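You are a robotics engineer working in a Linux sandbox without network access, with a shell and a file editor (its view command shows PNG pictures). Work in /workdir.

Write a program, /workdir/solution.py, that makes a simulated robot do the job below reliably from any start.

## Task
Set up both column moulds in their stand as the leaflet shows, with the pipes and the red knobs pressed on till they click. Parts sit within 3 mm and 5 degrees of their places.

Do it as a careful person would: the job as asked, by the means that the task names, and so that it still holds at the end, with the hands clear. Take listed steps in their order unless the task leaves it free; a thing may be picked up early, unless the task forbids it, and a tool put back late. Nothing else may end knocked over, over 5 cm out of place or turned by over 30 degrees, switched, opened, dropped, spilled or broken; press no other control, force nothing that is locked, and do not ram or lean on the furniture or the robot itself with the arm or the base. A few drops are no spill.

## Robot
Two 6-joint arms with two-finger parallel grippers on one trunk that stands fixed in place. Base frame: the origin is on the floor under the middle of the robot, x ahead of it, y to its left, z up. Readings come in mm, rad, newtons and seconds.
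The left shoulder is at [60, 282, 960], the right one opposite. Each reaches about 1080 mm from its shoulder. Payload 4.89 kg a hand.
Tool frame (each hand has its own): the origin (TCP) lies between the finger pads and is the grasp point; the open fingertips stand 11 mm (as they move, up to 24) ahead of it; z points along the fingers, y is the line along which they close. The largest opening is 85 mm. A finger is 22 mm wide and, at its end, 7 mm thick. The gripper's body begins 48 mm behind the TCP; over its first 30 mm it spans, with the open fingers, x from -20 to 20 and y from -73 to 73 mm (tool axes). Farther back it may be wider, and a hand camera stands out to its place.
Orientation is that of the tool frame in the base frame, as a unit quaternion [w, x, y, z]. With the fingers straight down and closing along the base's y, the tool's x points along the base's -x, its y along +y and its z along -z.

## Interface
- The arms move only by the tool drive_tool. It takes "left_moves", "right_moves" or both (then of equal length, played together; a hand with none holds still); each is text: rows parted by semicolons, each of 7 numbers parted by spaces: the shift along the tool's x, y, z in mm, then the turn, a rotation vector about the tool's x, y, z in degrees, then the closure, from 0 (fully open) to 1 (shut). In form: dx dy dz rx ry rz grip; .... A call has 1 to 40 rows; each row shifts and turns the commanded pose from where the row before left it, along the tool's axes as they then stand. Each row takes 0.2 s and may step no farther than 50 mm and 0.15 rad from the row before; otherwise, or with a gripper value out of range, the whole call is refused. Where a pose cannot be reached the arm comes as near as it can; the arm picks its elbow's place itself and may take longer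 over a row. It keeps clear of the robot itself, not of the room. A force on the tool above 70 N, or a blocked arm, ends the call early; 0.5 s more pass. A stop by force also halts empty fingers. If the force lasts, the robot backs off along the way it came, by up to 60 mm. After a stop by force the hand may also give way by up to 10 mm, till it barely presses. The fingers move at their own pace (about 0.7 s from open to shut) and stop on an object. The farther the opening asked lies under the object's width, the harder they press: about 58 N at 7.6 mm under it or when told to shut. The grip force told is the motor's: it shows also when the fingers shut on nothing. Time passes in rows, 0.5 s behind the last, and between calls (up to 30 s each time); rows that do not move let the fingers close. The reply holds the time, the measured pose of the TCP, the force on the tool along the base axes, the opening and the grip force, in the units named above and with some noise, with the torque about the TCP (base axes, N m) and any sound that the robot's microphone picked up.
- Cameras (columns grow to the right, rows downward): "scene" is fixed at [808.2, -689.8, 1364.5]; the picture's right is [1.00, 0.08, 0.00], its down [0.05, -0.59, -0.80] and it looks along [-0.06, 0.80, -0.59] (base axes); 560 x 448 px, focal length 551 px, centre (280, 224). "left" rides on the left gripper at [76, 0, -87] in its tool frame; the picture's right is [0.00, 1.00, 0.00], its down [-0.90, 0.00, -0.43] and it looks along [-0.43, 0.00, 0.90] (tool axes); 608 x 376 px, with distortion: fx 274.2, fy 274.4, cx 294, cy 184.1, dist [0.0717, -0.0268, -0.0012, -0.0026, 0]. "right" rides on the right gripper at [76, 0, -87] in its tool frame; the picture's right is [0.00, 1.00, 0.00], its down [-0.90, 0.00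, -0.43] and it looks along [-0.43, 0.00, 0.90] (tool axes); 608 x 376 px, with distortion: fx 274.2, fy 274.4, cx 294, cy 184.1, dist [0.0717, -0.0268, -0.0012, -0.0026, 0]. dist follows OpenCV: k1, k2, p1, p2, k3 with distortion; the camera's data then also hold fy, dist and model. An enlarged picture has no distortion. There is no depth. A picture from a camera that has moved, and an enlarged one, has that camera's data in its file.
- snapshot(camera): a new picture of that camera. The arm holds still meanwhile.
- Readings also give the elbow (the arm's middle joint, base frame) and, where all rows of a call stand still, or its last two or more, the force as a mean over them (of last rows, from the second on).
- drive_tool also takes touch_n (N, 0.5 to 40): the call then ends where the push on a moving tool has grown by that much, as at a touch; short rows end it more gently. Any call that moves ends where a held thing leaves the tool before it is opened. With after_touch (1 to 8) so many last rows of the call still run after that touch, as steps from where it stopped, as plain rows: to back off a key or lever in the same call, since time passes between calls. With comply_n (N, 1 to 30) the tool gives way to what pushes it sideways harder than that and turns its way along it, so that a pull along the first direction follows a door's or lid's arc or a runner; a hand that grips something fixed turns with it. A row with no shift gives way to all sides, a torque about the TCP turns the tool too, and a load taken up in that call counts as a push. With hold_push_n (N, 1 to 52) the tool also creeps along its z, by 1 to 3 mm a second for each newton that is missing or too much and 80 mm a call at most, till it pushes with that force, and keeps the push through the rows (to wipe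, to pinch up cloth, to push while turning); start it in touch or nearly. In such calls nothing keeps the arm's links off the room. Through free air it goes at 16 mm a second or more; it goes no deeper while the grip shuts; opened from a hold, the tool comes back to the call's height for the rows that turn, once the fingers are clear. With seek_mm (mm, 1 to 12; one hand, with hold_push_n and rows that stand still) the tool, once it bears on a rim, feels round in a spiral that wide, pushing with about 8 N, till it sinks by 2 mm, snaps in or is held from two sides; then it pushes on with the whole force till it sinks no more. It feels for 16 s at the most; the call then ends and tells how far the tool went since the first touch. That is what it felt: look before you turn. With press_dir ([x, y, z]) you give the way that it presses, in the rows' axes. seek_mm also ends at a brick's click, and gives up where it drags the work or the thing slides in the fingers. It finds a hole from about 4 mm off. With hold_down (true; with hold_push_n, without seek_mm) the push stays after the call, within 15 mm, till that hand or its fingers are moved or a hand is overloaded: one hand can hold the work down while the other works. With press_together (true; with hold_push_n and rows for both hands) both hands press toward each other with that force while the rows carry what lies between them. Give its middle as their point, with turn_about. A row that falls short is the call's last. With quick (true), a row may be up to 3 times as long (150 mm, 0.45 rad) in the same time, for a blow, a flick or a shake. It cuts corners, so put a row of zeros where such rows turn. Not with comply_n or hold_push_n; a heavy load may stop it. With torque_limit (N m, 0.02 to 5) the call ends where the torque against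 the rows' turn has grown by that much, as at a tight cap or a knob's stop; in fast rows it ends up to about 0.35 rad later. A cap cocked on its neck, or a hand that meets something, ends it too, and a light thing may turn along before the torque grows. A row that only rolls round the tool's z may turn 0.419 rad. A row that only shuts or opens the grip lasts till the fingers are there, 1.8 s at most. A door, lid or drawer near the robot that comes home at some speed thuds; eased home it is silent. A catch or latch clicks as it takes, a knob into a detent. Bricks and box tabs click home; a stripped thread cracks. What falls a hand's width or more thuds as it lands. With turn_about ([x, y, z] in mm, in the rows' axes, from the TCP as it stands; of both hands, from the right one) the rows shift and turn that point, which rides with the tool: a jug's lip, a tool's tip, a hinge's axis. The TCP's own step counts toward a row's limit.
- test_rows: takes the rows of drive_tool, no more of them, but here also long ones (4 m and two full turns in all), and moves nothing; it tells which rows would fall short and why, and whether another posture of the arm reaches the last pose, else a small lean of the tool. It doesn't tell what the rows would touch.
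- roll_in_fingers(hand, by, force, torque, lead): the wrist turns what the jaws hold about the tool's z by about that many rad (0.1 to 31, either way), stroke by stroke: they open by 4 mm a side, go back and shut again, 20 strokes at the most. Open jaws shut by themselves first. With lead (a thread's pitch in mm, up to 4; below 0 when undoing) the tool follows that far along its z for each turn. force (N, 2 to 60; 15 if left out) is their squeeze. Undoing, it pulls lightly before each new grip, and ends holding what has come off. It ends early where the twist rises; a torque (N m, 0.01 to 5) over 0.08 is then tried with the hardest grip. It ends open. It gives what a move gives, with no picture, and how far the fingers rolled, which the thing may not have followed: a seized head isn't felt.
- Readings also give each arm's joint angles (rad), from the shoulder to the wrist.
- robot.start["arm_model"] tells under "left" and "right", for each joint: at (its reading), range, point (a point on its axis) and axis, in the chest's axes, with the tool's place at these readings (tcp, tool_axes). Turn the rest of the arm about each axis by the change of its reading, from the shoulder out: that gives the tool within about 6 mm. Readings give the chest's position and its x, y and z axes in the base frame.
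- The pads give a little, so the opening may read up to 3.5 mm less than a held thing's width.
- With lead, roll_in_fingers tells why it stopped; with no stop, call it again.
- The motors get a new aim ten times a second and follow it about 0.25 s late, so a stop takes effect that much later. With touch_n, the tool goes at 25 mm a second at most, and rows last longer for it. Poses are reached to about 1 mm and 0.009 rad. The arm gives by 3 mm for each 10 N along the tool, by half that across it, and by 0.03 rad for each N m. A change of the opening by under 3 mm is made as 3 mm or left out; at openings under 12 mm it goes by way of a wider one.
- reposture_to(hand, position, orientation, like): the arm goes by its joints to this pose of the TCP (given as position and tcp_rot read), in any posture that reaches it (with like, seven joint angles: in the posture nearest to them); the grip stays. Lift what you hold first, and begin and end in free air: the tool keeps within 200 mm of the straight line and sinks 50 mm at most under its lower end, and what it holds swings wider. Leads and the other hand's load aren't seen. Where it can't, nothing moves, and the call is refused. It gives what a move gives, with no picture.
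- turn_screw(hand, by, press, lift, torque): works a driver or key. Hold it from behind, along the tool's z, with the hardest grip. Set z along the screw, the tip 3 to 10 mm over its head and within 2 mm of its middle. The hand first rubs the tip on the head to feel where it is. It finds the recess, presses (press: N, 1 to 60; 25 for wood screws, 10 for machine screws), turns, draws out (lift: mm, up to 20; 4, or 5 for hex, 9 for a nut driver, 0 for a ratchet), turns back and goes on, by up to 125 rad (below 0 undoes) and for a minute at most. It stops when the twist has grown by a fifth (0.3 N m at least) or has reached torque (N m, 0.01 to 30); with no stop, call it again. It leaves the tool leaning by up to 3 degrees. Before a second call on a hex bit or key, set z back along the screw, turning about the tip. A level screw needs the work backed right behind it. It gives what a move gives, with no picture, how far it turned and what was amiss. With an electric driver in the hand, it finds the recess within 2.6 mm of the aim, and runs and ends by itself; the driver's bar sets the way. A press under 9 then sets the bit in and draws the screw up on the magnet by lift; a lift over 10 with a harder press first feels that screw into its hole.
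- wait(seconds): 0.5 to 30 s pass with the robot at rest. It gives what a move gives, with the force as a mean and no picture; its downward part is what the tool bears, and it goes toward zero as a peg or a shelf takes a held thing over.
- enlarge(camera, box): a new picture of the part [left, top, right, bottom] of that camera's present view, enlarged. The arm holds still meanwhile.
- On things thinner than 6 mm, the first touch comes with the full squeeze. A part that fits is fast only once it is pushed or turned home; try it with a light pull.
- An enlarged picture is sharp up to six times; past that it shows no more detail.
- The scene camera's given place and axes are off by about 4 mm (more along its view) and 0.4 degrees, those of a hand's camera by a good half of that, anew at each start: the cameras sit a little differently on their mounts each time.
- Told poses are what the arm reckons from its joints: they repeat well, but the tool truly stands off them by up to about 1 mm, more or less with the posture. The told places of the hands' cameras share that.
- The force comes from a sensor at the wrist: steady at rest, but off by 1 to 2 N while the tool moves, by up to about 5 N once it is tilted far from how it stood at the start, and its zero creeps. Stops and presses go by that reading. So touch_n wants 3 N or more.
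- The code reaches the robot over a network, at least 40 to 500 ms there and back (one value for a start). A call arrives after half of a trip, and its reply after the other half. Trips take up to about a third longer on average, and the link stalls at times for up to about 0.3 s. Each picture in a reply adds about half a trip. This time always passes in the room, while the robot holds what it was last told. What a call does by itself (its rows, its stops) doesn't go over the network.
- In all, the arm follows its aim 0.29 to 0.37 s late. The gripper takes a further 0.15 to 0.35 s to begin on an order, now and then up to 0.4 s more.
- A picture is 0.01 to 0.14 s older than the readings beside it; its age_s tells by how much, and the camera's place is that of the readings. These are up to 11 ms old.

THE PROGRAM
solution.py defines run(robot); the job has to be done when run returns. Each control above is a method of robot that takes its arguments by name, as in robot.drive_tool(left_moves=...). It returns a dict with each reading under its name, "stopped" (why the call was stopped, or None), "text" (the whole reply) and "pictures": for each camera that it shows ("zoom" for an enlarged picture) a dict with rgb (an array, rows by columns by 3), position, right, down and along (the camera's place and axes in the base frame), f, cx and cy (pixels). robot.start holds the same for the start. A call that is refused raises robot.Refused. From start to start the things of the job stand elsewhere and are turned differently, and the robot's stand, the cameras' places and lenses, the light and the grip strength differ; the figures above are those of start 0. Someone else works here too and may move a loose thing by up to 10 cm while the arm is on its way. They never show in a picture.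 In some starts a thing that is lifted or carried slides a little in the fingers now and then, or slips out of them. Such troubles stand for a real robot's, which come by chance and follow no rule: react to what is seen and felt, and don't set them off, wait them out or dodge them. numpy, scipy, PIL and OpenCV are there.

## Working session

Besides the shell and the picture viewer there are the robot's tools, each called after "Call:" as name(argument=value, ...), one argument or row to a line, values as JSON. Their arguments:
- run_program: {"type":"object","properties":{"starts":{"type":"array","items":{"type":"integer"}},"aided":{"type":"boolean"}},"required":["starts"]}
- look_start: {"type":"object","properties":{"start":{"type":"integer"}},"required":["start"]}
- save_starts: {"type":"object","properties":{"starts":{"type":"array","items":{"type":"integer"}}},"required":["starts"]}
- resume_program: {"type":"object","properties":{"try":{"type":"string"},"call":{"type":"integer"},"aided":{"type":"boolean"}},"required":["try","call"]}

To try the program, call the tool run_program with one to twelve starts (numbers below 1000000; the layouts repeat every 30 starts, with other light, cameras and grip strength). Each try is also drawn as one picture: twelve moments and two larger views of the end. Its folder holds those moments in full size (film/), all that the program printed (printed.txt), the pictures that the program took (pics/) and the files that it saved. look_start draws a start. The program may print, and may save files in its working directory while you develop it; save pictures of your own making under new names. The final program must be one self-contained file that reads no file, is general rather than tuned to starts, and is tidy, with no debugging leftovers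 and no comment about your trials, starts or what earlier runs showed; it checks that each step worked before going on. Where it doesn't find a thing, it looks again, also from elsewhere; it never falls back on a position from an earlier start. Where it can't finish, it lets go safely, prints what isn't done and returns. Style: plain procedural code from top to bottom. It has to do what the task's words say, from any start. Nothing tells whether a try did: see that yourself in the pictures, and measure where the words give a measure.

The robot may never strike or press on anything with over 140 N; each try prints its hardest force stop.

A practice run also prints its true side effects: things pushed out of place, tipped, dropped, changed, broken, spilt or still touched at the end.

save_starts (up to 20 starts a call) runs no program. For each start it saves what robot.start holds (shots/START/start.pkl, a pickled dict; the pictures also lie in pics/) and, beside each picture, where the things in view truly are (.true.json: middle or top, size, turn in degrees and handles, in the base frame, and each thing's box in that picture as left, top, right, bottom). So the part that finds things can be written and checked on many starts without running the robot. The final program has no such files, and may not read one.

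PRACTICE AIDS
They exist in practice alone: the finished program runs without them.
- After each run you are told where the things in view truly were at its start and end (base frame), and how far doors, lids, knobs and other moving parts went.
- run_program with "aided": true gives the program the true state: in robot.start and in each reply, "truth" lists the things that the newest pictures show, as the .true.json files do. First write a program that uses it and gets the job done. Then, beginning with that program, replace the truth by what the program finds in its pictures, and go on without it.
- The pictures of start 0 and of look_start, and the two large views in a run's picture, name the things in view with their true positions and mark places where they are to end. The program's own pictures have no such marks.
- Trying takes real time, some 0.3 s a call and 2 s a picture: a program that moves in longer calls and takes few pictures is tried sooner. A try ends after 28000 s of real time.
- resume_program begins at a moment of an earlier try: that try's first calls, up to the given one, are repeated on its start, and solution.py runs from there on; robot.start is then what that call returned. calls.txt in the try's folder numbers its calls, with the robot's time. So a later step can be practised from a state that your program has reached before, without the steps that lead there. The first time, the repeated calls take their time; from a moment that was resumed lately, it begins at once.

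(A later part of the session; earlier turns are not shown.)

Call:
run_program(
  starts=[62,43,47,49,60,66,70,71],
  aided=true,
)

```text
start 62: the program ran to its end; ended at 1168 s after 742 calls; force stops 2, the hardest at 70 N; side effects: none; picture: runs/023_start62/film.png
truly, at the start (base frame, mm): column stand middle [625.0, 48.0, 750.0], turned -2.0 degrees; end cup middle [550.0, 410.0, 761.0], turned -70.0 degrees; pull rod middle [644.0, -102.0, 826.0], turned 166.0 degrees; guide lid middle [565.0, -135.0, 758.0], turned -92.0 degrees; end cup middle [572.0, 327.0, 761.0], turned -58.0 degrees; pull rod middle [652.0, -242.0, 826.0], turned -92.0 degrees; guide lid middle [463.0, -118.0, 758.0], turned -151.0 degrees; column pipe middle [698.0, 431.0, 774.0], turned 176.0 degrees; pull knob middle [633.0, -342.0, 751.0], turned -113.0 degrees; column pipe middle [644.0, 378.0, 774.0], turned 17.0 degrees; pull knob middle [479.0, -236.0, 760.0], turned 88.0 degrees; rod board middle [568.0, -187.0, 744.0], turned -92.0 degrees; pipe board middle [617.0, 379.0, 744.0], turned -70.0 degrees; face cloth middle [761.0, -507.0, 760.0], its own corners [[781.0, -433.0, 745.0], [705.0, -496.0, 743.0], [739.0, -650.0, 743.0], [858.0, -446.0, 745.0]], 35% lying open; column mould leaflet middle [910.0, 70.0, 873.0], turned -93.0 degrees
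truly, at the end (base frame, mm): column stand middle [625.0, 48.0, 750.0], turned -2.0 degrees; end cup middle [678.0, 47.0, 760.0], turned -104.0 degrees; pull rod middle [575.0, 49.0, 829.0], turned 167.0 degrees; guide lid middle [575.0, 50.0, 864.0], turned -119.0 degrees; end cup middle [574.0, 50.0, 760.0], turned -83.0 degrees; pull rod middle [679.0, 47.0, 829.0], turned -86.0 degrees; guide lid middle [678.0, 47.0, 864.0], turned -164.0 degrees; column pipe middle [678.0, 47.0, 807.0], turned 51.0 degrees; pull knob middle [575.0, 49.0, 906.0], turned 37.0 degrees; column pipe middle [574.0, 50.0, 807.0], turned 139.0 degrees; pull knob middle [679.0, 47.0, 906.0], turned 96.0 degrees
cpu 187s rss 344 Both moulds are set up. | STOP is_seated! put_down!

start 43: the program ran to its end; ended at 1213 s after 787 calls; force stops 0; side effects: none; picture: runs/023_start43/film.png
truly, at the start (base frame, mm): column stand middle [748.0, 65.0, 750.0], turned 112.0 degrees; end cup middle [641.0, 392.0, 761.0], turned -96.0 degrees; pull rod middle [748.0, -127.0, 826.0], turned -83.0 degrees; guide lid middle [646.0, -186.0, 758.0], turned -38.0 degrees; end cup middle [579.0, 317.0, 760.0], turned 108.0 degrees; pull rod middle [761.0, -231.0, 826.0], turned -83.0 degrees; guide lid middle [665.0, -287.0, 758.0], turned -135.0 degrees; column pipe middle [777.0, 413.0, 774.0], turned 83.0 degrees; pull knob middle [618.0, -113.0, 760.0], turned 132.0 degrees; column pipe middle [733.0, 329.0, 774.0], turned -11.0 degrees; pull knob middle [589.0, -252.0, 760.0], turned 97.0 degrees; pipe board middle [687.0, 335.0, 744.0], turned -96.0 degrees; rod board middle [670.0, -190.0, 744.0], turned -83.0 degrees; column mould leaflet middle [1010.0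, 10.0, 873.0], turned -95.0 degrees
truly, at the end (base frame, mm): column stand middle [665.0, 61.0, 750.0], turned 112.0 degrees; end cup middle [646.0, 110.0, 760.0], turned -113.0 degrees; pull rod middle [686.0, 15.0, 829.0], turned -74.0 degrees; guide lid middle [647.0, 111.0, 865.0], turned -34.0 degrees; end cup middle [685.0, 14.0, 760.0], turned -164.0 degrees; pull rod middle [647.0, 111.0, 829.0], turned -74.0 degrees; guide lid middle [686.0, 14.0, 865.0], turned -109.0 degrees; column pipe middle [685.0, 14.0, 808.0], turned 150.0 degrees; pull knob middle [647.0, 111.0, 906.0], turned 131.0 degrees; column pipe middle [646.0, 110.0, 808.0], turned -137.0 degrees; pull knob middle [686.0, 15.0, 906.0], turned 106.0 degrees
cpu 133s rss 348 All parts are in, but the pipe of mould 1 did not click and the pipe of mould 2 did not click | insert! measure_held! put_down!

start 47: the program ran to its end; ended at 1043 s after 535 calls; force stops 0; side effects: none; picture: runs/023_start47/film.png
truly, at the start (base frame, mm): column stand middle [405.0, 54.0, 750.0], turned 92.0 degrees; end cup middle [328.0, 402.0, 761.0], turned -104.0 degrees; pull rod middle [461.0, -162.0, 826.0], turned 27.0 degrees; guide lid middle [389.0, -125.0, 758.0], turned -91.0 degrees; end cup middle [288.0, 245.0, 759.0], turned 81.0 degrees; pull rod middle [477.0, -231.0, 826.0], turned -91.0 degrees; guide lid middle [387.0, -229.0, 758.0], turned -91.0 degrees; column pipe middle [434.0, 334.0, 774.0], turned -133.0 degrees; pull knob middle [232.0, -217.0, 754.0], turned 50.0 degrees; column pipe middle [431.0, 259.0, 774.0], turned -121.0 degrees; pull knob middle [304.0, -228.0, 760.0], turned 89.0 degrees; face cloth middle [561.0, -507.0, 760.0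], its own corners [[581.0, -433.0, 745.0], [505.0, -496.0, 743.0], [539.0, -650.0, 743.0], [658.0, -446.0, 745.0]], 35% lying open; column mould leaflet middle [708.0, -24.0, 873.0], turned -92.0 degrees; rod board middle [393.0, -177.0, 744.0], turned -91.0 degrees
truly, at the end (base frame, mm): column stand middle [405.0, 54.0, 750.0], turned 92.0 degrees; end cup middle [407.0, 2.0, 760.0], turned -141.0 degrees; pull rod middle [405.0, 106.0, 829.0], turned 33.0 degrees; guide lid middle [404.0, 106.0, 864.0], turned -116.0 degrees; end cup middle [404.0, 106.0, 760.0], turned 33.0 degrees; pull rod middle [408.0, 2.0, 829.0], turned -79.0 degrees; guide lid middle [408.0, 2.0, 864.0], turned -84.0 degrees; column pipe middle [407.0, 2.0, 807.0], turned -131.0 degrees; pull knob middle [405.0, 106.0, 906.0], turned -87.0 degrees; column pipe middle [404.0, 106.0, 807.0], turned 116.0 degrees; pull knob middle [408.0, 2.0, 906.0], turned 78.0 degrees; face cloth middle [561.0, -507.0, 760.0], its own corners [[581.0, -433.0, 745.0], [505.0, -496.0, 743.0], [539.0, -650.0, 743.0], [658.0, -446.0, 745.0]], 35% lying open; pipe board middle [367.0, 339.0, 744.0], turned -104.0 degrees
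cpu 102s rss 346 Both moulds are set up. | NOREACH put_down!

start 49: the program ran to its end; ended at 841 s after 522 calls; force stops 0; side effects: none; picture: runs/023_start49/film.png
truly, at the start (base frame, mm): column stand middle [426.0, 16.0, 750.0], turned 13.0 degrees; end cup middle [342.0, 316.0, 761.0], turned -83.0 degrees; pull rod middle [507.0, -149.0, 826.0], turned 152.0 degrees; guide lid middle [375.0, -136.0, 756.0], turned 59.0 degrees; end cup middle [319.0, 176.0, 761.0], turned -41.0 degrees; pull rod middle [474.0, -294.0, 826.0], turned -90.0 degrees; guide lid middle [371.0, -348.0, 756.0], turned 14.0 degrees; column pipe middle [471.0, 350.0, 774.0], turned -55.0 degrees; pull knob middle [238.0, -287.0, 752.0], turned 122.0 degrees; column pipe middle [458.0, 225.0, 804.0], turned 97.0 degrees; pull knob middle [301.0, -294.0, 760.0], turned 90.0 degrees; face cloth middle [561.0, -557.0, 760.0], its own corners [[581.0, -483.0, 745.0], [505.0, -546.0, 743.0], [539.0, -700.0, 743.0], [658.0, -496.0, 745.0]], 35% lying open; column mould leaflet middle [694.0, 18.0, 873.0], turned -94.0 degrees; rod board middle [389.0, -242.0, 744.0], turned -90.0 degrees; pipe board middle [400.0, 270.0, 744.0], turned -83.0 degrees
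truly, at the end (base frame, mm): column stand middle [426.0, 16.0, 750.0], turned 13.0 degrees; end cup middle [375.0, 5.0, 760.0], turned -115.0 degrees; pull rod middle [376.0, 5.0, 829.0], turned 168.0 degrees; guide lid middle [376.0, 5.0, 864.0], turned 16.0 degrees; end cup middle [477.0, 27.0, 760.0], turned -32.0 degrees; pull rod middle [478.0, 27.0, 829.0], turned -73.0 degrees; guide lid middle [478.0, 28.0, 864.0], turned 135.0 degrees; column pipe middle [375.0, 5.0, 807.0], turned 131.0 degrees; pull knob middle [376.0, 5.0, 906.0], turned -161.0 degrees; column pipe middle [477.0, 27.0, 807.0], turned 88.0 degrees; pull knob middle [478.0, 27.0, 906.0], turned 85.0 degrees; face cloth middle [561.0, -557.0, 760.0], its own corners [[581.0, -483.0, 745.0], [505.0, -546.0, 743.0], [539.0, -700.0, 743.0], [658.0, -496.0, 745.0]], 35% lying open
cpu 101s rss 342 Both moulds are set up. | NOREACH put_down!

start 60: the program ran to its end; ended at 1010 s after 650 calls; force stops 0; side effects: none; picture: runs/023_start60/film.png
truly, at the start (base frame, mm): column stand middle [763.0, 99.0, 750.0], turned 98.0 degrees; end cup middle [460.0, 215.0, 761.0], turned -41.0 degrees; pull rod middle [952.0, -22.0, 826.0], turned 161.0 degrees; guide lid middle [826.0, -89.0, 758.0], turned -48.0 degrees; end cup middle [514.0, 143.0, 761.0], turned 138.0 degrees; pull rod middle [1002.0, -118.0, 826.0], turned -45.0 degrees; guide lid middle [787.0, -196.0, 758.0], turned 45.0 degrees; column pipe middle [646.0, 248.0, 774.0], turned -5.0 degrees; pull knob middle [913.0, -80.0, 760.0], turned 70.0 degrees; column pipe middle [575.0, 203.0, 774.0], turned 13.0 degrees; pull knob middle [880.0, -240.0, 760.0], turned 135.0 degrees; pipe board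 middle [534.0, 220.0, 744.0], turned -41.0 degrees; column mould leaflet middle [981.0, 239.0, 873.0], turned -51.0 degrees; rod board middle [905.0, -141.0, 744.0], turned -45.0 degrees
truly, at the end (base frame, mm): column stand middle [763.0, 99.0, 750.0], turned 98.0 degrees; end cup middle [757.0, 150.0, 760.0], turned -32.0 degrees; guide lid middle [757.0, 149.0, 864.0], turned 164.0 degrees; end cup middle [771.0, 48.0, 760.0], turned 154.0 degrees; pull rod middle [758.0, 149.0, 829.0], turned -27.0 degrees; guide lid middle [771.0, 48.0, 864.0], turned 65.0 degrees; column pipe middle [771.0, 48.0, 807.0], turned 176.0 degrees; pull knob middle [758.0, 149.0, 906.0], turned 92.0 degrees; column pipe middle [757.0, 150.0, 807.0], turned -82.0 degrees; pull knob middle [771.0, 48.0, 906.0], turned 150.0 degrees
cpu 142s rss 343 Both moulds are set up. | is_seated!

start 66: the program ran to its end; ended at 782 s after 493 calls; force stops 0; side effects: none; picture: runs/023_start66/film.png
truly, at the start (base frame, mm): column stand middle [488.0, 125.0, 750.0], turned 172.0 degrees; end cup middle [351.0, 496.0, 761.0], turned -80.0 degrees; pull rod middle [522.0, -18.0, 826.0], turned -177.0 degrees; guide lid middle [496.0, -98.0, 758.0], turned 172.0 degrees; end cup middle [345.0, 348.0, 761.0], turned -61.0 degrees; pull rod middle [511.0, -167.0, 826.0], turned -95.0 degrees; guide lid middle [346.0, -40.0, 758.0], turned 163.0 degrees; column pipe middle [492.0, 522.0, 774.0], turned -169.0 degrees; pull knob middle [426.0, -13.0, 760.0], turned -68.0 degrees; column pipe middle [428.0, 509.0, 774.0], turned 30.0 degrees; pull knob middle [338.0, -153.0, 760.0], turned 85.0 degrees; column mould leaflet middle [740.0, 91.0, 873.0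], turned -95.0 degrees; rod board middle [430.0, -108.0, 744.0], turned -95.0 degrees; pipe board middle [411.0, 454.0, 744.0], turned -80.0 degrees; face cloth middle [611.0, -407.0, 760.0], its own corners [[630.0, -334.0, 745.0], [555.0, -396.0, 743.0], [589.0, -551.0, 743.0], [707.0, -346.0, 745.0]], 35% lying open
truly, at the end (base frame, mm): column stand middle [488.0, 125.0, 750.0], turned 172.0 degrees; end cup middle [437.0, 133.0, 760.0], turned -104.0 degrees; pull rod middle [437.0, 134.0, 829.0], turned 180.0 degrees; guide lid middle [437.0, 134.0, 864.0], turned 176.0 degrees; end cup middle [540.0, 119.0, 760.0], turned -55.0 degrees; pull rod middle [540.0, 120.0, 829.0], turned -78.0 degrees; guide lid middle [540.0, 119.0, 864.0], turned 134.0 degrees; column pipe middle [437.0, 133.0, 807.0], turned 137.0 degrees; pull knob middle [437.0, 134.0, 906.0], turned -74.0 degrees; column pipe middle [540.0, 119.0, 807.0], turned 155.0 degrees; pull knob middle [540.0, 120.0, 906.0], turned 87.0 degrees; pipe board middle [411.0, 454.0, 744.0], turned -80.0 degrees; face cloth middle [611.0, -407.0, 760.0], its own corners [[630.0, -334.0, 745.0], [555.0, -396.0, 743.0], [589.0, -551.0, 743.0], [707.0, -346.0, 745.0]], 35% lying open
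cpu 97s rss 350 Both moulds are set up. |

start 70: the program ran to its end; ended at 850 s after 508 calls; force stops 0; side effects: none; picture: runs/023_start70/film.png
truly, at the start (base frame, mm): column stand middle [401.0, 135.0, 750.0], turned -159.0 degrees; end cup middle [330.0, 421.0, 761.0], turned -77.0 degrees; pull rod middle [420.0, -93.0, 826.0], turned 132.0 degrees; guide lid middle [337.0, -44.0, 758.0], turned 40.0 degrees; end cup middle [335.0, 320.0, 761.0], turned 2.0 degrees; pull rod middle [476.0, -200.0, 826.0], turned -92.0 degrees; guide lid middle [359.0, -168.0, 758.0], turned 85.0 degrees; column pipe middle [439.0, 468.0, 774.0], turned -127.0 degrees; pull knob middle [281.0, -152.0, 760.0], turned -113.0 degrees; column pipe middle [530.0, 328.0, 771.0], turned -58.0 degrees; pull knob middle [303.0, -193.0, 760.0], turned 88.0 degrees; column mould leaflet middle [711.0, 201.0, 873.0], turned -78.0 degrees; face cloth middle [561.0, -457.0, 760.0], its own corners [[581.0, -383.0, 745.0], [505.0, -446.0, 743.0], [539.0, -600.0, 743.0], [658.0, -396.0, 745.0]], 35% lying open; pipe board middle [392.0, 382.0, 744.0], turned -77.0 degrees
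truly, at the end (base frame, mm): column stand middle [401.0, 135.0, 750.0], turned -159.0 degrees; end cup middle [353.0, 117.0, 760.0], turned -83.0 degrees; pull rod middle [354.0, 118.0, 829.0], turned 139.0 degrees; guide lid middle [353.0, 118.0, 864.0], turned 23.0 degrees; end cup middle [451.0, 154.0, 760.0], turned 5.0 degrees; pull rod middle [452.0, 154.0, 829.0], turned -77.0 degrees; guide lid middle [451.0, 154.0, 864.0], turned 91.0 degrees; column pipe middle [451.0, 154.0, 807.0], turned 161.0 degrees; pull knob middle [354.0, 118.0, 906.0], turned -92.0 degrees; column pipe middle [353.0, 117.0, 807.0], turned -36.0 degrees; pull knob middle [452.0, 154.0, 906.0], turned 92.0 degrees; face cloth middle [561.0, -457.0, 760.0], its own corners [[581.0, -383.0, 745.0], [505.0, -446.0, 743.0], [539.0, -600.0, 743.0], [658.0, -396.0, 745.0]], 35% lying open; pipe board middle [392.0, 382.0, 744.0], turned -77.0 degrees
cpu 99s rss 347 Both moulds are set up. |

start 71: the program ran to its end; ended at 956 s after 613 calls; force stops 0; side effects: none; picture: runs/023_start71/film.png
truly, at the start (base frame, mm): column stand middle [473.0, 26.0, 750.0], turned -11.0 degrees; end cup middle [354.0, 431.0, 761.0], turned -96.0 degrees; pull rod middle [502.0, -175.0, 826.0], turned 158.0 degrees; guide lid middle [377.0, -139.0, 758.0], turned -87.0 degrees; end cup middle [286.0, 286.0, 760.0], turned 161.0 degrees; pull rod middle [472.0, -238.0, 826.0], turned -87.0 degrees; guide lid middle [293.0, -174.0, 758.0], turned -42.0 degrees; column pipe middle [544.0, 289.0, 765.0], turned 19.0 degrees; pull knob middle [277.0, -53.0, 751.0], turned 4.0 degrees; column pipe middle [417.0, 346.0, 774.0], turned -106.0 degrees; pull knob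 middle [299.0, -247.0, 760.0], turned 93.0 degrees; column mould leaflet middle [723.0, 61.0, 873.0], turned -87.0 degrees; face cloth middle [561.0, -507.0, 760.0], its own corners [[580.0, -434.0, 745.0], [505.0, -496.0, 743.0], [539.0, -651.0, 743.0], [657.0, -446.0, 745.0]], 35% lying open; pipe board middle [401.0, 374.0, 744.0], turned -96.0 degrees; rod board middle [384.0, -190.0, 744.0], turned -87.0 degrees
truly, at the end (base frame, mm): column stand middle [473.0, 26.0, 750.0], turned -11.0 degrees; end cup middle [525.0, 15.0, 760.0], turned -146.0 degrees; pull rod middle [424.0, 36.0, 829.0], turned 172.0 degrees; guide lid middle [525.0, 15.0, 864.0], turned -99.0 degrees; end cup middle [423.0, 36.0, 760.0], turned 137.0 degrees; pull rod middle [526.0, 15.0, 829.0], turned -75.0 degrees; guide lid middle [423.0, 35.0, 864.0], turned -39.0 degrees; column pipe middle [423.0, 36.0, 807.0], turned 8.0 degrees; pull knob middle [424.0, 36.0, 906.0], turned -88.0 degrees; column pipe middle [525.0, 15.0, 807.0], turned 161.0 degrees; pull knob middle [526.0, 15.0, 906.0], turned 90.0 degrees; face cloth middle [561.0, -507.0, 760.0], its own corners [[580.0, -434.0, 745.0], [505.0, -496.0, 743.0], [539.0, -651.0, 743.0], [657.0, -446.0, 745.0]], 35% lying open; pipe board middle [401.0, 374.0, 744.0], turned -96.0 degrees
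cpu 173s rss 346 Both moulds are set up. | NOROUTE put_down! roll_clear!
```

```bash
cd /workdir; python3 tr.py 023_start43 | head -90; grep -n -E "press\(|touch\(|heard|STOP" runs/023_start43/trace.txt | cut -c1-150
```

```text
===== 023_start43
143 survey(pipe,[779.2,415.6,766.3],0) -> [<[831.9,403.0,766.8] z[-1.0,0.09,0.01]>,<[723.0,270.1,765.6] z[0.19,0.98,0]>]
143 teeters(<[831.9,403.0,766.8] z[-1.0,0.09,0.01]>) -> False
149 survey(pipe,[735.3,332.1,765.7],0) -> [<[722.9,270.3,765.7] z[0.19,0.98,0.02]>]
149 teeters(<[722.9,270.3,765.7] z[0.19,0.98,0.02]>) -> False
156 survey(cup,[638.8,391.8,761.0],0) -> [<[641.2,387.2,742.1] z[0,0,1.0]>,<[582.6,310.7,740.7] z[-0.3,0.03,0.95]>]
156 choose(cup,110.00,0.00) -> plan(left cup c3.4 w76.0 g<[641.2,387.1,776.2] z[0,0,-1.0]> held<[0,0,34.1] z[0,0,-1.0]> put<[767.8,12.6,772.4] z[0,0,-1.0]>)
 #0 pick cup [v38] at [639.1,385.7,742.2] d[-2.1,-1.4,0.1] a0.1 sup 0.62 merit 0.93
172 pick() -> True
 #1 measure_held cup [v41] at [764.1,6.0,848.8] d[-2.5,-6.6,0.2] a0.5 sup 0.69 merit 0.94
 #2 measure_held cup [v41] at [767.3,6.5,845.6] d[-0.3,-5.9,4.9] a5.3 sup 0.40 merit 0.59
179 measure_held() -> True
 #3 track_stand stand [v39,v40] at [745.5,60.7,750.4] d[-2.6,0,0] a0 sup 0.13 merit 0.00
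179 insert() -> False
 #4 measure_held cup [v42] at [557.7,30.9,773.4] d[0.4,-0.3,0.1] a0.2 sup 0.69 merit 0.85
 #5 measure_held cup [v42] at [557.7,30.9,773.4] d[0.4,-0.3,8.1] a0.2 sup 0.69 merit 0.85
183 measure_held() -> True
 drive left {t4} at [562.4,36.6,768.4] off [0.3,0,11.6] F[0.4, -0.4, 0.8] op 57.2 r30 force
194 put_down() -> True
194 give_up() -> None
201 find_stand() -> <[662.6,56.8,751.9] z[0,0,1.0]>
201 refind_stand() -> True
201 recover(0) -> None
--
207 survey(cup,[578.9,311.1,752.6],0) -> [<[582.5,311.0,742.0] z[-0.3,0.02,0.95]>]
207 choose(cup,110.00,0.00) -> plan(left cup c3.6 w76.0 g<[574.8,311.5,775.0] z[0.13,-0.01,-0.99]> held<[-3.3,0,33.8] z[0.17,0,-0.98]> put<[683.9,6.7,772.2] z[-0.12,0.12,-0.98]>)
 #6 pick cup [v49] at [580.8,309.8,741.5] d[-1.7,-1.2,-0.5] a0.1 sup 0.67 merit 0.82
222 pick() -> True
 #7 measure_held cup [v52] at [679.8,7.3,847.4] d[-2.8,-1.1,-1.2] a0.2 sup 0.28 merit 0.19
 #8 measure_held cup [v52] at [682.6,3.1,841.6] d[-0.5,-4.9,1.0] a3.1 sup 0.36 merit 0.34
 #9 measure_held cup [v52] at [675.7,4.9,848.1] d[-3.6,-6.7,-1.5] a11.4 sup 0.63 merit 0.77
 #10 measure_held cup [v52] at [675.8,5.0,848.1] d[-3.6,-6.7,6.5] a11.4 sup 0.63 merit 0.77
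 #11 measure_held cup [v52] at [675.7,4.9,848.1] d[-10.0,-0.3,-0.5] a12.6 sup 0.63 merit 0.78
 #12 measure_held cup [v52] at [675.7,4.9,848.1] d[-10.0,-0.3,7.5] a12.6 sup 0.62 merit 0.77
 #13 measure_held cup [v52] at [671.9,14.4,863.4] d[-0.9,-3.7,10.7] a2.2 sup 0.33 merit 0.34
 #14 measure_held cup [v52] at [665.8,20.8,842.4] d[-7.1,2.4,-2.3] a1.6 sup 0.23 merit 0.13
 #15 measure_held cup [v52] at [688.3,-0.5,849.8] d[-4.8,1.4,-0.9] a0.5 sup 0.27 merit 0.15
 #16 measure_held cup [v52] at [683.7,0,840.0] d[-8.2,0.7,-2.0] a8.3 sup 0.38 merit 0.41
227 measure_held() -> True
 drive left {t4} at [686.1,12.3,784.9] off [-0.5,-0.1,14.6] F[-0.1, -0.4, 0.4] op 58.0 r6 force
 #18 measure_held cup [v55] at [679.3,10.4,849.1] d[0.2,-0.2,0.2] a0.1 sup 0.65 merit 0.81
 #19 measure_held cup [v55] at [679.3,10.4,849.1] d[0.2,-0.2,8.2] a0 sup 0.65 merit 0.80
243 measure_held() -> True
 drive left {t4} at [686.3,11.9,785.3] off [-0.3,-0.1,15.0] F[-0.2, 0.3, 0.1] op 58.0 r7 force
 #21 measure_held cup [v58] at [678.7,10.2,848.6] d[-0.3,-0.2,0.2] a0 sup 0.65 merit 0.80
 #22 measure_held cup [v58] at [678.6,10.2,848.7] d[-0.3,-0.2,8.2] a0.3 sup 0.65 merit 0.81
258 measure_held() -> True
 drive left {t4} at [687.4,11.7,786.5] off [0,0.2,16.2] F[-0.5, -0.1, 0.7] op 58.0 r6 force
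 #24 measure_held cup [v61] at [678.5,9.6,848.6] d[-0.1,0.2,-0.1] a0.2 sup 0.66 merit 0.81
 #25 measure_held cup [v61] at [678.5,9.6,848.6] d[-0.1,0.2,7.9] a0.2 sup 0.66 merit 0.81
273 measure_held() -> True
 drive left {t4} at [685.5,12.6,785.0] off [-0.1,-0.6,14.4] F[0.1, -0.5, 0] op 58.0 r7 force
 #27 measure_held cup [v64] at [677.4,12.0,849.5] d[0.4,0,0] a0 sup 0.65 merit 0.81
 #28 measure_held cup [v64] at [677.4,12.0,849.5] d[0.4,0,8.0] a0 sup 0.65 merit 0.81
287 measure_held() -> True
 drive left {t4} at [687.3,13.4,786.6] off [0,0.4,15.7] F[-0.5, -0.2, -0.1] op 58.0 r6 force
 #30 measure_held cup [v67] at [678.7,11.7,849.6] d[-0.3,0.1,0] a0.1 sup 0.65 merit 0.80
 #31 measure_held cup [v67] at [678.7,11.7,849.6] d[-0.3,0.1,8.0] a0.1 sup 0.64 merit 0.79
304 measure_held() -> True
 drive left {t4} at [685.0,12.1,781.3] off [-0.3,0.6,10.2] F[-0.4, -0.4, 1.3] op 58.0 r10 force
317 insert() -> False
 #33 measure_held cup [v68] at [537.3,-388.5,772.5] d[-0.6,0.9,-0.3] a0.2 sup 0.66 merit 0.82
 #34 measure_held cup [v68] at [537.3,-388.5,772.5] d[-0.6,0.9,7.7] a0.1 sup 0.66 merit 0.82
321 measure_held() -> True
 drive left {t4} at [534.4,-383.0,768.6] off [-0.3,-0.7,11.3] F[-1.2, -1.0, 1.1] op 58.0 r29 force
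332 put_down() -> True
332 give_up() -> None
339 find_stand() -> <[662.6,56.8,752.8] z[0,0,1.0]>
339 refind_stand() -> True
339 recover(0) -> None
--
456 survey(pipe,[777.7,407.6,766.9],0) -> [<[831.7,402.9,767.2] z[-1.0,0.09,0]>,<[722.9,270.1,765.5] z[0.19,0.98,0]>]
456 choose(pipe,60.00,0.00) -> plan(left pipe c11.2 w68.0 g<[805.4,405.3,773.2] z[-0.49,0.04,-0.87]> held<[69.3,0,47.1] z[-0.87,0,-0.5]> put<[677.3,10.5,827.2] z[0.75,-0.43,-0.5]>)
 #47 pick pipe [v99] at [825.8,401.8,768.0] d[-5.9,-0.9,1.0] a0.4 sup 0.70 merit 0.82
471 pick() -> True
 #48 measure_held pipe [v102] at [680.9,7.6,799.2] d[-0.7,0.1,-2.9] a0.4 sup 0.15 merit 0.08
 #49 measure_held pipe [v102] at [682.9,7.1,795.3] d[0.8,-0.1,1.2] a0.1 sup 0.15 merit 0.09
 #50 measure_held pipe [v102] at [681.6,7.3,786.2] d[-0.2,0,0.1] a0.1 sup 0.15 merit 0.09
 #51 measure_held pipe [v102] at [684.0,6.8,777.0] d[2.1,-0.6,-1.1] a0.2 sup 0.14 merit 0.09
 #52 measure_held pipe [v102] at [682.6,7.1,770.9] d[0.4,-0.1,0.8] a0.3 sup 0.13 merit 0.08
 #53 measure_held pipe [v102] at [682.4,6.9,762.6] d[0.4,-0.2,0.6] a0.1 sup 0.09 merit 0.05
 #54 measure_held pipe [v102] at [663.4,13.6,809.4] d[-10.4,0.5,7.8] a7.9 sup 0.51 merit 0.36
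 #55 measure_held pipe [v102] at [663.0,13.9,794.9] d[-11.0,1.0,1.3] a8.3 sup 0.39 merit 0.29
 #56 measure_held pipe [v102] at [663.8,13.2,787.1] d[-11.4,1.4,1.6] a9.9 sup 0.40 merit 0.29
 #57 measure_held pipe [v102] at [662.3,14.5,779.0] d[-11.7,1.6,1.4] a8.2 sup 0.41 merit 0.29
 #58 measure_held pipe [v102] at [676.8,1.8,766.7] d[-0.1,-8.6,-2.7] a12.1 sup 0.53 merit 0.41
 #59 measure_held pipe [v102] at [677.0,1.6,761.4] d[-0.2,-8.6,-0.1] a12.5 sup 0.49 merit 0.38
 #60 measure_held pipe [v102] at [696.7,-4.4,799.0] d[6.2,-7.9,-5.1] a8.5 sup 0.34 merit 0.24
 #61 measure_held pipe [v102] at [695.4,-4.0,792.4] d[2.3,-6.7,-3.9] a5.8 sup 0.47 merit 0.35
 #62 measure_held pipe [v102] at [697.5,-4.7,791.4] d[3.7,-7.1,3.0] a5.1 sup 0.47 merit 0.34
4:88  touch([750.7,66.4,750.4]) -> None [0s]
446:649    touch([678.7,9.1,854.4]) -> left [0s]
448:668   press(left,pipe,0,[15,24,32,39,45,51]) -> None [0s]
453:684    touch([681.7,8.6,854.5]) -> left [0s]
455:701   press(left,pipe,0,[15,24,32,39,45,51]) -> None [0s]
502:760    touch([646.8,102.4,854.9]) -> left [0s]
504:778   press(left,pipe,1,[15,24,32,39,45,51]) -> None [0s]
509:794    touch([643.1,104.5,854.8]) -> left [0s]
511:812   press(left,pipe,1,[15,24,32,39,45,51]) -> None [0s]
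611:1123    touch([681.2,16.1,909.3]) -> right [0s]
612:       1127.5 heard: snap
614:1130   press(right,knob,0,[15,24,32,39,45,51]) -> None [0s]
634:1194    touch([642.8,112.0,909.2]) -> right [0s]
635:       1198.7 heard: snap
637:1201   press(right,knob,1,[15,24,32,39,45,51]) -> None [0s]Traceback (most recent call last):
  File "/workdir/tr.py", line 19, in <module>
    print(l[:200])
    ~~~~~^^^^^^^^^
BrokenPipeError: [Errno 32] Broken pipe
```

View /workdir/runs/023_start43/film.png

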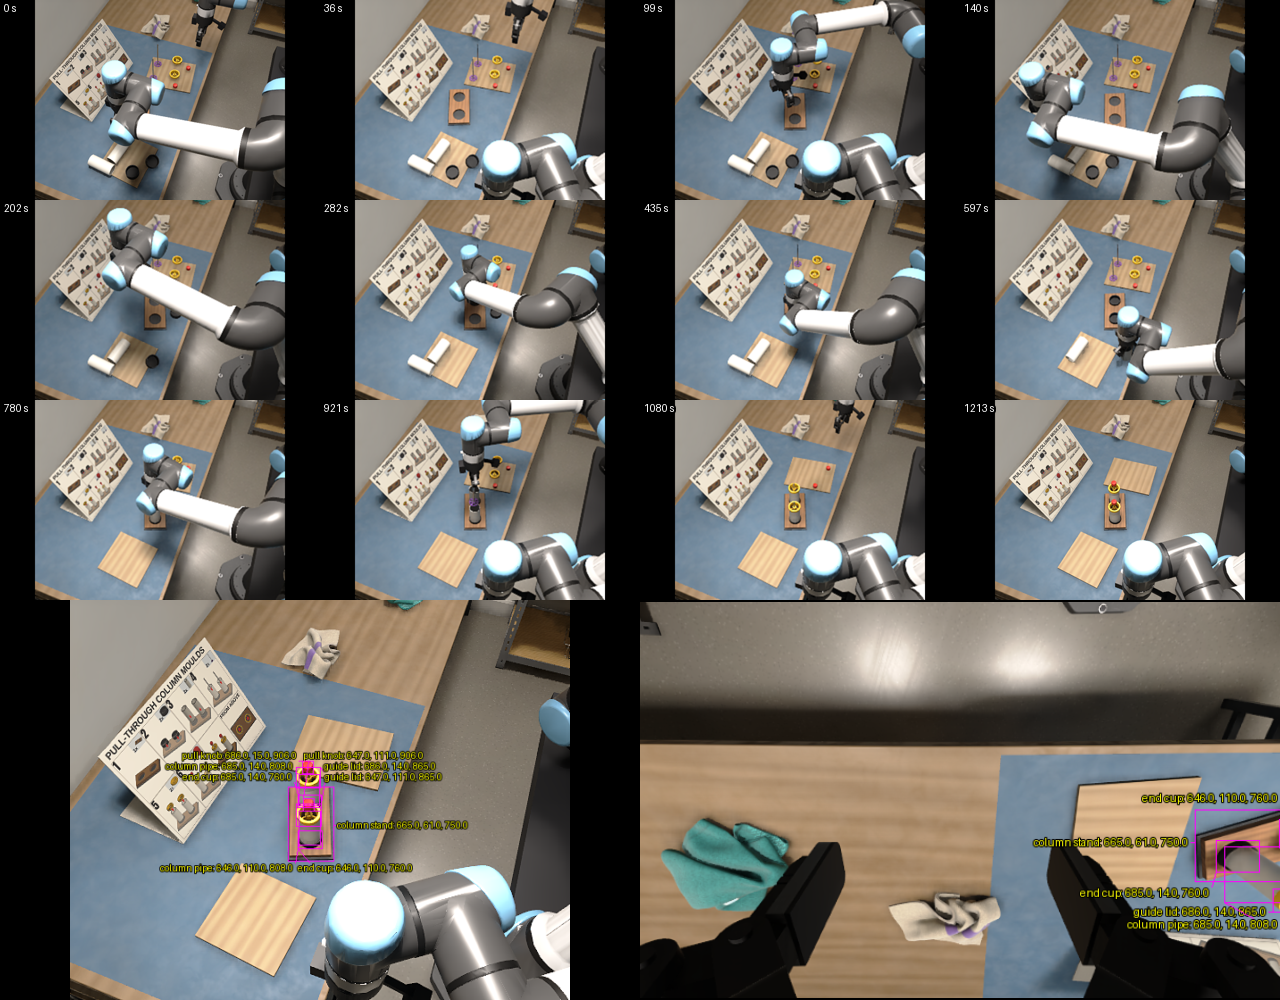

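```bash
cd /workdir; grep -B3 -A3 -E "STOP|is_seated.*False" runs/023_start62/trace.txt | cut -c1-170; echo ======; grep -B7 -A7 -E "is_seated.*False" runs/023_start60/trace.txt | cut -c1-170;  echo ======; grep -B6 -A3 -E "roll_clear" runs/023_start71/trace.txt | grep -v "choose.*None"| cut -c1-170
```

```text
      #31 is_seated pipe [v77,v79] at [673.6,42.8,752.9] d[-0.9,-0.5,0.4] a3.3 sup 0.15 merit 0.07
      #32 track_stand stand [v80,v82] at [625.0,47.5,760.3] d[0.1,0.1,-0.2] a0.0 sup 0.88 merit 0.00
      #33 is_seated pipe [v81,v83] at [675.6,50.3,754.6] d[-1.2,2.3,2.3] a2.4 sup 0.17 merit 0.12
369   is_seated(left,pipe,1) -> False [1s]
      drive left {'touch_n': 5} at [677.6,45.7,874.3] off [0.0,0.3,-0.4] F[-0.2, 0.1, 0.3] op 40.8 None
383    touch([677.6,45.4,862.3]) -> None [0s]
383   press(left,pipe,1,[15,24,32,39,45,51]) -> None [0s]
--
      #37 is_seated pipe [v89,v91] at [673.6,42.7,754.2] d[-0.6,-0.7,2.0] a3.8 sup 0.16 merit 0.08
      #38 track_stand stand [v92,v94] at [624.6,47.5,760.0] d[-0.1,-0.3,-0.1] a0.0 sup 0.89 merit 0.00
      #39 is_seated pipe [v93,v95] at [675.2,50.2,754.7] d[-0.2,2.2,2.7] a2.6 sup 0.16 merit 0.11
403   is_seated(left,pipe,1) -> False [1s]
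403  secure(pipe,1) -> None [2s]
403 fit_one(pipe,1) -> None [5s]
414  survey(pipe,[676.6,45.7,807.0],0) -> [<[774.9,-117.1,767.7] z[-0.76,0.65,-0.02]>] [3s]
--
620  insert() -> True [0s]
      drive left {'touch_n': 5} at [677.1,46.6,886.1] off [-0.4,0.3,11.6] F[0.3, 0.4, 1.5] op 41.6 stopped in row 16 (left hand): the force on the tool changed
630    touch([677.5,46.3,862.1]) -> left [0s]
      STOP 640.4 stopped in row 2 (left hand): the force on the tool passed its limit at 70 N (the readings are from after the stop); the commanded pose is now the mea
      STOP 642.3 stopped in row 7 (left hand): the force on the tool passed its limit at 70 N (the readings are from after the stop); the commanded pose is now the mea
      drive left {} at [679.7,40.5,935.6] off [-2.7,-4.1,-1.5] F[0.3, 0.1, -0.5] op 40.8 fell short
644   press(left,pipe,1,[15,24,32,39,45,51]) -> None [0s]
      #63 track_stand stand [v136,v138] at [624.9,47.4,760.0] d[0.0,0.1,-0.1] a0.0 sup 0.86 merit 0.00
======
       380.4 heard: thud
      #32 track_stand stand [v78,v80] at [763.1,97.9,759.9] d[0.9,-0.5,0.0] a0.0 sup 0.76 merit 0.00
      #33 is_seated pipe [v79,v81] at [757.4,149.9,752.8] d[1.6,0.7,0.8] a0.5 sup 0.21 merit 0.07
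      #34 track_stand stand [v82,v84] at [763.2,98.2,759.9] d[0.2,0.3,0.0] a0.0 sup 0.81 merit 0.00
      #35 is_seated pipe [v83,v85] at [754.2,145.3,753.2] d[-1.5,-2.3,1.3] a2.3 sup 0.21 merit 0.14
      #36 track_stand stand [v86,v88] at [762.7,98.3,760.0] d[-0.6,0.1,0.0] a0.0 sup 0.81 merit 0.00
      #37 is_seated pipe [v87,v89] at [753.0,154.5,754.1] d[0.4,0.8,1.9] a5.2 sup 0.21 merit 0.11
398   is_seated(left,pipe,1) -> False [1s]
      drive left {'touch_n': 5} at [755.0,150.8,873.5] off [0.0,0.4,-0.9] F[0.0, 0.2, 0.1] op 41.2 None
412    touch([755.0,150.4,862.0]) -> None [0s]
412   press(left,pipe,1,[15,24,32,39,45,51]) -> None [0s]
      #38 track_stand stand [v90,v92] at [762.9,98.0,759.9] d[0.2,-0.4,-0.0] a0.0 sup 0.78 merit 0.00
      #39 is_seated pipe [v91,v93] at [753.8,150.2,752.0] d[-1.4,-0.8,-0.0] a1.8 sup 0.22 merit 0.07
      #40 track_stand stand [v94,v96] at [762.9,98.2,760.0] d[0.0,0.2,0.0] a0.0 sup 0.81 merit 0.00
      #41 is_seated pipe [v95,v97] at [753.8,145.5,754.0] d[-1.5,-2.3,2.0] a2.1 sup 0.22 merit 0.14
      #42 track_stand stand [v98,v100] at [762.5,98.2,759.9] d[-0.4,-0.0,-0.1] a0.0 sup 0.81 merit 0.00
      #43 is_seated pipe [v99,v101] at [752.6,153.7,753.4] d[0.5,0.3,1.3] a5.2 sup 0.20 merit 0.10
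432   is_seated(left,pipe,1) -> False [1s]
432  secure(pipe,1) -> None [2s]
432 fit_one(pipe,1) -> None [4s]
438  survey(pipe,[755.5,149.7,806.9],0) -> [<[859.4,199.6,765.5] z[-0.64,0.77,-0.0]>] [2s]
445  survey(pipe,[824.3,241.9,765.3],0) -> [<[859.2,199.3,765.7] z[-0.64,0.77,-0.02]>] [2s]
445  choose(pipe,60.00,0.00) -> None [1s]
445  choose(pipe,40.00,0.00) -> None [1s]
445  choose(pipe,40.00,0.00) -> None [1s]
======
677  roll_clear(knob,<[277.3,-53.8,761.3] z[-0.0,0.0,-1.0]>) -> False [0s]
720   survey(knob,[277.5,-53.8,750.1],0) -> [<[277.2,-53.6,760.9] z[-0.0,-0.0,-1.0]>] [4s]
720  search_table(knob) -> True [17s]
720 fit_one(knob,1) -> None [24s]
--
728  roll_clear(knob,<[277.2,-53.8,761.6] z[-0.0,0.0,-1.0]>) -> False [0s]
773   survey(knob,[277.4,-54.2,750.4],1) -> [<[277.3,-53.7,762.1] z[-0.0,0.0,-1.0]>] [5s]
773  search_table(knob) -> True [19s]
773 fit_one(knob,1) -> None [26s]
--
783  roll_clear(knob,<[277.4,-53.6,761.2] z[0.0,0.0,-1.0]>) -> False [0s]
827   survey(knob,[277.4,-53.9,750.8],0) -> [<[277.4,-54.0,761.4] z[0.0,-0.0,-1.0]>] [5s]
827  search_table(knob) -> True [18s]
827 fit_one(knob,1) -> None [25s]
```

```bash
cd /workdir; n=$(grep -n "369   is_seated" runs/023_start62/trace.txt | cut -d: -f1); sed -n "$((n-30)),$((n-5))p" runs/023_start62/trace.txt | cut -c1-230; echo ....; n=$(grep -n "620  insert" runs/023_start62/trace.txt | cut -d: -f1);  sed -n "$((n-14)),$((n+14))p" runs/023_start62/trace.txt | grep -v "#.*measure_held"| cut -c1-200; echo =====; n=$(grep -n "380.4 heard" runs/023_start60/trace.txt | cut -d: -f1); sed -n "$((n-20)),$((n))p" runs/023_start60/trace.txt | cut -c1-230; echo ====; grep -v "choose.*None" runs/023_start71/trace.txt | sed -n '/^827 fit_one/,$p' | head -24 | cut -c1-220; grep NOROUTE runs/023_start71/trace.txt | head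 -4
```

```text
276  secure(cup,0) -> None [1s]
276 fit_one(cup,0) -> None [5s]
282  survey(pipe,[443.4,216.7,796.8],0) -> [] [1s]
288  survey(pipe,[443.4,216.7,796.8],True) -> [<[443.7,217.1,740.4] z[-0.0,-0.0,1.0]>] [1s]
288  choose(pipe,60.00,0.00) -> plan(left pipe c2.4 w68.0 g<[443.7,216.6,827.4] z[0.0,0.0,-1.0]> held<[0.0,0.0,87.1] z[0.0,-0.0,-1.0]> put<[676.8,45.6,839.5] z[0.0,-0.0,-1.0]>) [0s]
      #19 pick pipe [v68] at [444.2,216.6,740.4] d[0.4,-0.2,0.0] a0.3 sup 0.68 merit 0.83
304  pick() -> True [0s]
309   carry() -> True [0s]
      #20 measure_held pipe [v71] at [675.9,44.6,812.8] d[-0.3,-0.7,1.3] a0.5 sup 0.85 merit 0.96
      #21 measure_held pipe [v71] at [675.9,44.6,812.8] d[-0.3,-0.7,9.3] a0.5 sup 0.85 merit 0.96
      #22 measure_held pipe [v71] at [676.1,44.5,795.6] d[-0.2,-0.7,0.1] a0.6 sup 0.49 merit 0.66
      #23 measure_held pipe [v71] at [676.0,44.6,786.8] d[-0.3,-0.7,-0.7] a0.5 sup 0.42 merit 0.55
      #24 measure_held pipe [v71] at [675.4,44.6,776.7] d[-0.4,-0.8,-2.7] a0.3 sup 0.42 merit 0.50
      #25 measure_held pipe [v71] at [676.2,44.4,770.8] d[-0.2,-0.8,-0.6] a0.7 sup 0.41 merit 0.49
309   measure_held() -> True [0s]
      #26 track_stand stand [v69,v70] at [624.9,47.0,760.5] d[0.0,-0.3,0.0] a0.0 sup 0.81 merit 0.00
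      #27 track_part cup [v70] at [677.7,45.2,749.4] d[-0.0,-0.2,0.1] a0.1 sup 0.83 merit 1.01
      drive left {'touch_n': 4} at [678.6,45.6,841.6] off [0.4,-0.0,5.6] F[0.1, 0.1, 0.4] op 49.1 stopped in row 19 (left hand): the force on the tool changed
323  insert() -> True [0s]
      drive left {'touch_n': 5} at [677.5,45.1,886.1] off [-0.0,-0.2,11.2] F[0.2, 0.2, 1.0] op 41.3 stopped in row 16 (left hand): the force on the tool changed
332    touch([677.5,45.3,862.5]) -> left [0s]
      drive left {} at [676.9,44.8,912.3] off [-3.4,0.3,-25.2] F[0.2, 0.0, -1.2] op 50.5 fell short
351   press(left,pipe,1,[15,24,32,39,45,51]) -> None [0s]
       352.1 heard: thud
      #28 track_stand stand [v72,v74] at [624.8,47.7,760.4] d[-0.0,0.7,-0.1] a0.0 sup 0.88 merit 0.00
      #29 is_seated pipe [v73,v75] at [673.6,45.2,750.7] d[-1.8,-1.7,-1.7] a2.0 sup 0.19 merit 0.06
....
588  choose(pipe,60.00,0.00) -> plan(left pipe c3.9 w68.0 g<[684.8,228.8,827.6] z[0.0,-0.0,-1.0]> held<[0.0,0.0,87.1] z[0.0,0.0,-1.0]> put<[676.6,45.7,839.1] z[0.0,0.0,-1.0]>) [0s]
      #54 pick pipe [v132] at [684.8,228.5,740.6] d[-0.1,-0.2,0.1] a0.1 sup 0.69 merit 0.86
603  pick() -> True [0s]
608   carry() -> True [0s]
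608   measure_held() -> True [0s]
      #61 track_stand stand [v133,v134] at [624.9,47.3,760.1] d[0.3,-0.2,0.1] a0.0 sup 0.79 merit 0.00
      #62 track_part cup [v134] at [677.7,46.3,749.1] d[-0.1,0.8,0.0] a0.1 sup 0.83 merit 1.01
      drive left {'touch_n': 4} at [678.0,46.1,841.7] off [0.1,-0.7,5.8] F[0.3, -0.2, 1.6] op 49.7 stopped in row 19 (left hand): the force on the tool changed
620  insert() -> True [0s]
      drive left {'touch_n': 5} at [677.1,46.6,886.1] off [-0.4,0.3,11.6] F[0.3, 0.4, 1.5] op 41.6 stopped in row 16 (left hand): the force on the tool changed
630    touch([677.5,46.3,862.1]) -> left [0s]
      STOP 640.4 stopped in row 2 (left hand): the force on the tool passed its limit at 70 N (the readings are from after the stop); the commanded pose is now the mea
      STOP 642.3 stopped in row 7 (left hand): the force on the tool passed its limit at 70 N (the readings are from after the stop); the commanded pose is now the mea
      drive left {} at [679.7,40.5,935.6] off [-2.7,-4.1,-1.5] F[0.3, 0.1, -0.5] op 40.8 fell short
644   press(left,pipe,1,[15,24,32,39,45,51]) -> None [0s]
      #63 track_stand stand [v136,v138] at [624.9,47.4,760.0] d[0.0,0.1,-0.1] a0.0 sup 0.86 merit 0.00
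      #64 is_seated pipe [v137,v139] at [677.4,46.7,753.8] d[0.4,1.3,1.8] a0.1 sup 0.71 merit 0.89
650   is_seated(left,pipe,1) -> True [0s]
      drive left {'touch_n': 5} at [677.8,45.8,886.3] off [0.3,-0.2,11.9] F[0.5, -0.3, 1.3] op 41.3 stopped in row 16 (left hand): the force on the tool changed
661    touch([677.5,46.0,862.0]) -> left [0s]
       670.0 heard: snap
      drive left {} at [678.1,46.1,916.3] off [-1.0,1.1,-20.7] F[0.3, 0.2, -0.6] op 39.2 stopped in row 3 (left hand): the held thing left the tool; 
672   press(left,pipe,1,[15,24,32,39,45,51]) -> None [0s]
=====
313  survey(pipe,[575.1,202.0,772.9],0) -> [<[587.8,148.8,774.2] z[-0.23,0.97,-0.0]>] [1s]
313  choose(pipe,60.00,0.00) -> plan(left pipe c9.8 w68.0 g<[582.0,173.1,779.1] z[-0.16,0.69,-0.71]> held<[56.6,0.0,63.6] z[-0.71,0.0,-0.71]> put<[750.9,150.9,837.0] z[0.68,-0.18,-0.71]>) [0s]
      #23 pick pipe [v74] at [587.2,148.3,774.5] d[-0.6,-0.5,0.4] a0.1 sup 0.59 merit 0.66
328  pick() -> True [0s]
333   carry() -> True [0s]
      #24 measure_held pipe [v77] at [755.8,150.6,812.1] d[-0.4,0.3,-0.1] a0.5 sup 0.78 merit 0.59
      #25 measure_held pipe [v77] at [756.1,150.5,803.2] d[-0.3,0.3,-0.9] a0.6 sup 0.67 merit 0.47
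      #26 measure_held pipe [v77] at [755.9,150.7,796.1] d[-0.3,0.3,0.0] a0.5 sup 0.68 merit 0.51
      #27 measure_held pipe [v77] at [756.2,150.6,787.7] d[-0.1,0.3,-0.4] a0.6 sup 0.52 merit 0.40
      #28 measure_held pipe [v77] at [756.1,150.7,781.0] d[-0.1,0.4,0.9] a0.5 sup 0.48 merit 0.40
      #29 measure_held pipe [v77] at [757.3,150.3,772.0] d[0.1,0.3,-0.1] a1.4 sup 0.48 merit 0.40
333   measure_held() -> True [0s]
      #30 track_stand stand [v75,v76] at [762.2,98.4,759.9] d[-0.7,0.4,-0.1] a0.0 sup 0.83 merit 0.00
      #31 track_part cup [v76] at [754.4,150.6,748.6] d[-0.1,-0.1,-0.2] a0.1 sup 0.71 merit 0.93
      drive left {'touch_n': 4} at [750.6,151.1,838.8] off [-0.1,-0.3,4.8] F[2.1, -1.2, 1.5] op 49.7 stopped in row 20 (left hand): the force on the tool changed
348  insert() -> True [0s]
      drive left {'touch_n': 5} at [754.4,150.3,885.5] off [-0.0,-0.2,11.1] F[-0.4, 0.0, 1.4] op 41.6 stopped in row 17 (left hand): the force on the tool changed
361    touch([754.4,150.5,861.9]) -> left [0s]
      drive left {} at [754.4,150.9,910.6] off [-1.5,3.9,-26.3] F[-0.1, 0.3, -1.3] op 41.6 fell short
379   press(left,pipe,1,[15,24,32,39,45,51]) -> None [0s]
       380.4 heard: thud
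====
827 fit_one(knob,1) -> None [25s]
839  survey(knob,[277.4,-54.0,750.4],1) -> [<[277.1,-54.4,762.2] z[0.02,-0.03,-1.0]>] [5s]
839  choose(knob,40.00,0.00) -> plan(right knob c41.6 w42.0 g<[289.2,-63.0,767.5] z[-0.5,0.36,-0.79]> held<[-8.4,0.0,13.4] z[0.64,0.0,0.77]> put<[476.5,208.2,769.1] z[-0.66,0.38,-0.64]>) [0s]
      #82 pick knob [v182] at [276.0,-53.2,761.8] d[-1.1,1.2,-0.4] a0.0 sup 0.79 merit 0.89
859  pick() -> True [0s]
868   carry() -> True [0s]
      #83 measure_held knob [v183] at [472.2,209.5,791.9] d[-0.9,-0.9,-1.8] a1.2 sup 0.77 merit 0.70
      #84 measure_held knob [v183] at [469.3,211.1,782.9] d[-3.8,0.8,-1.6] a5.0 sup 0.71 merit 0.63
868   measure_held() -> True [0s]
      drive right {'touch_n': 4} at [475.7,209.3,767.9] off [-1.0,1.1,6.2] F[1.3, -0.5, 0.8] op 24.0 stopped in row 31 (right hand): the force on the tool change
877  put_down() -> True [0s]
877 fit_one(knob,1) -> None [7s]
      drive right {} at [421.9,-521.4,1127.7] off [1.9,-1.4,-2.3] F[0.0, -0.4, -0.2] op 42.4 fell short
891  survey(knob,[461.2,216.2,750.6],0) -> [<[471.1,212.4,752.3] z[-0.88,0.48,0.06]>] [6s]
      NOROUTE left <[453.9,221.7,768.1] z[0.39,-0.21,-0.89]> <[412.0,45.3,976.8] z[0.61,-0.61,-0.5]>
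891  choose(knob,62.00,0.00) -> plan(left knob c10.4 w42.0 g<[453.9,221.7,768.1] z[0.39,-0.21,-0.89]> held<[-10.4,0.0,22.8] z[0.87,0.0,-0.5]> put<[432.6,24.7,914.8] z[-0.61,0.61,-0.5]>) [0s]
      #85 pick knob [v188] at [470.6,212.0,751.8] d[-0.4,-0.4,-0.6] a0.0 sup 0.87 merit 0.85
910  pick() -> True [0s]
916   carry() -> True [0s]
      #86 measure_held knob [v191] at [421.7,36.1,957.4] d[-0.3,-0.2,1.1] a1.5 sup 0.86 merit 0.81
      #87 measure_held knob [v191] at [421.8,36.1,956.4] d[-0.6,0.1,8.1] a1.1 sup 0.89 merit 0.81
916   measure_held() -> True [0s]
      #88 track_stand stand [v189,v190] at [473.3,24.7,759.4] d[0.0,0.0,0.0] a0.0 sup 0.00 merit 0.00
      #89 track_part rod [v190] at [423.1,36.1,751.7] d[0.4,0.4,-0.1] a0.2 sup 0.93 merit 0.00
      NOROUTE left <[453.9,221.7,768.1] z[0.39,-0.21,-0.89]> <[412.0,45.3,976.8] z[0.61,-0.61,-0.5]>
```

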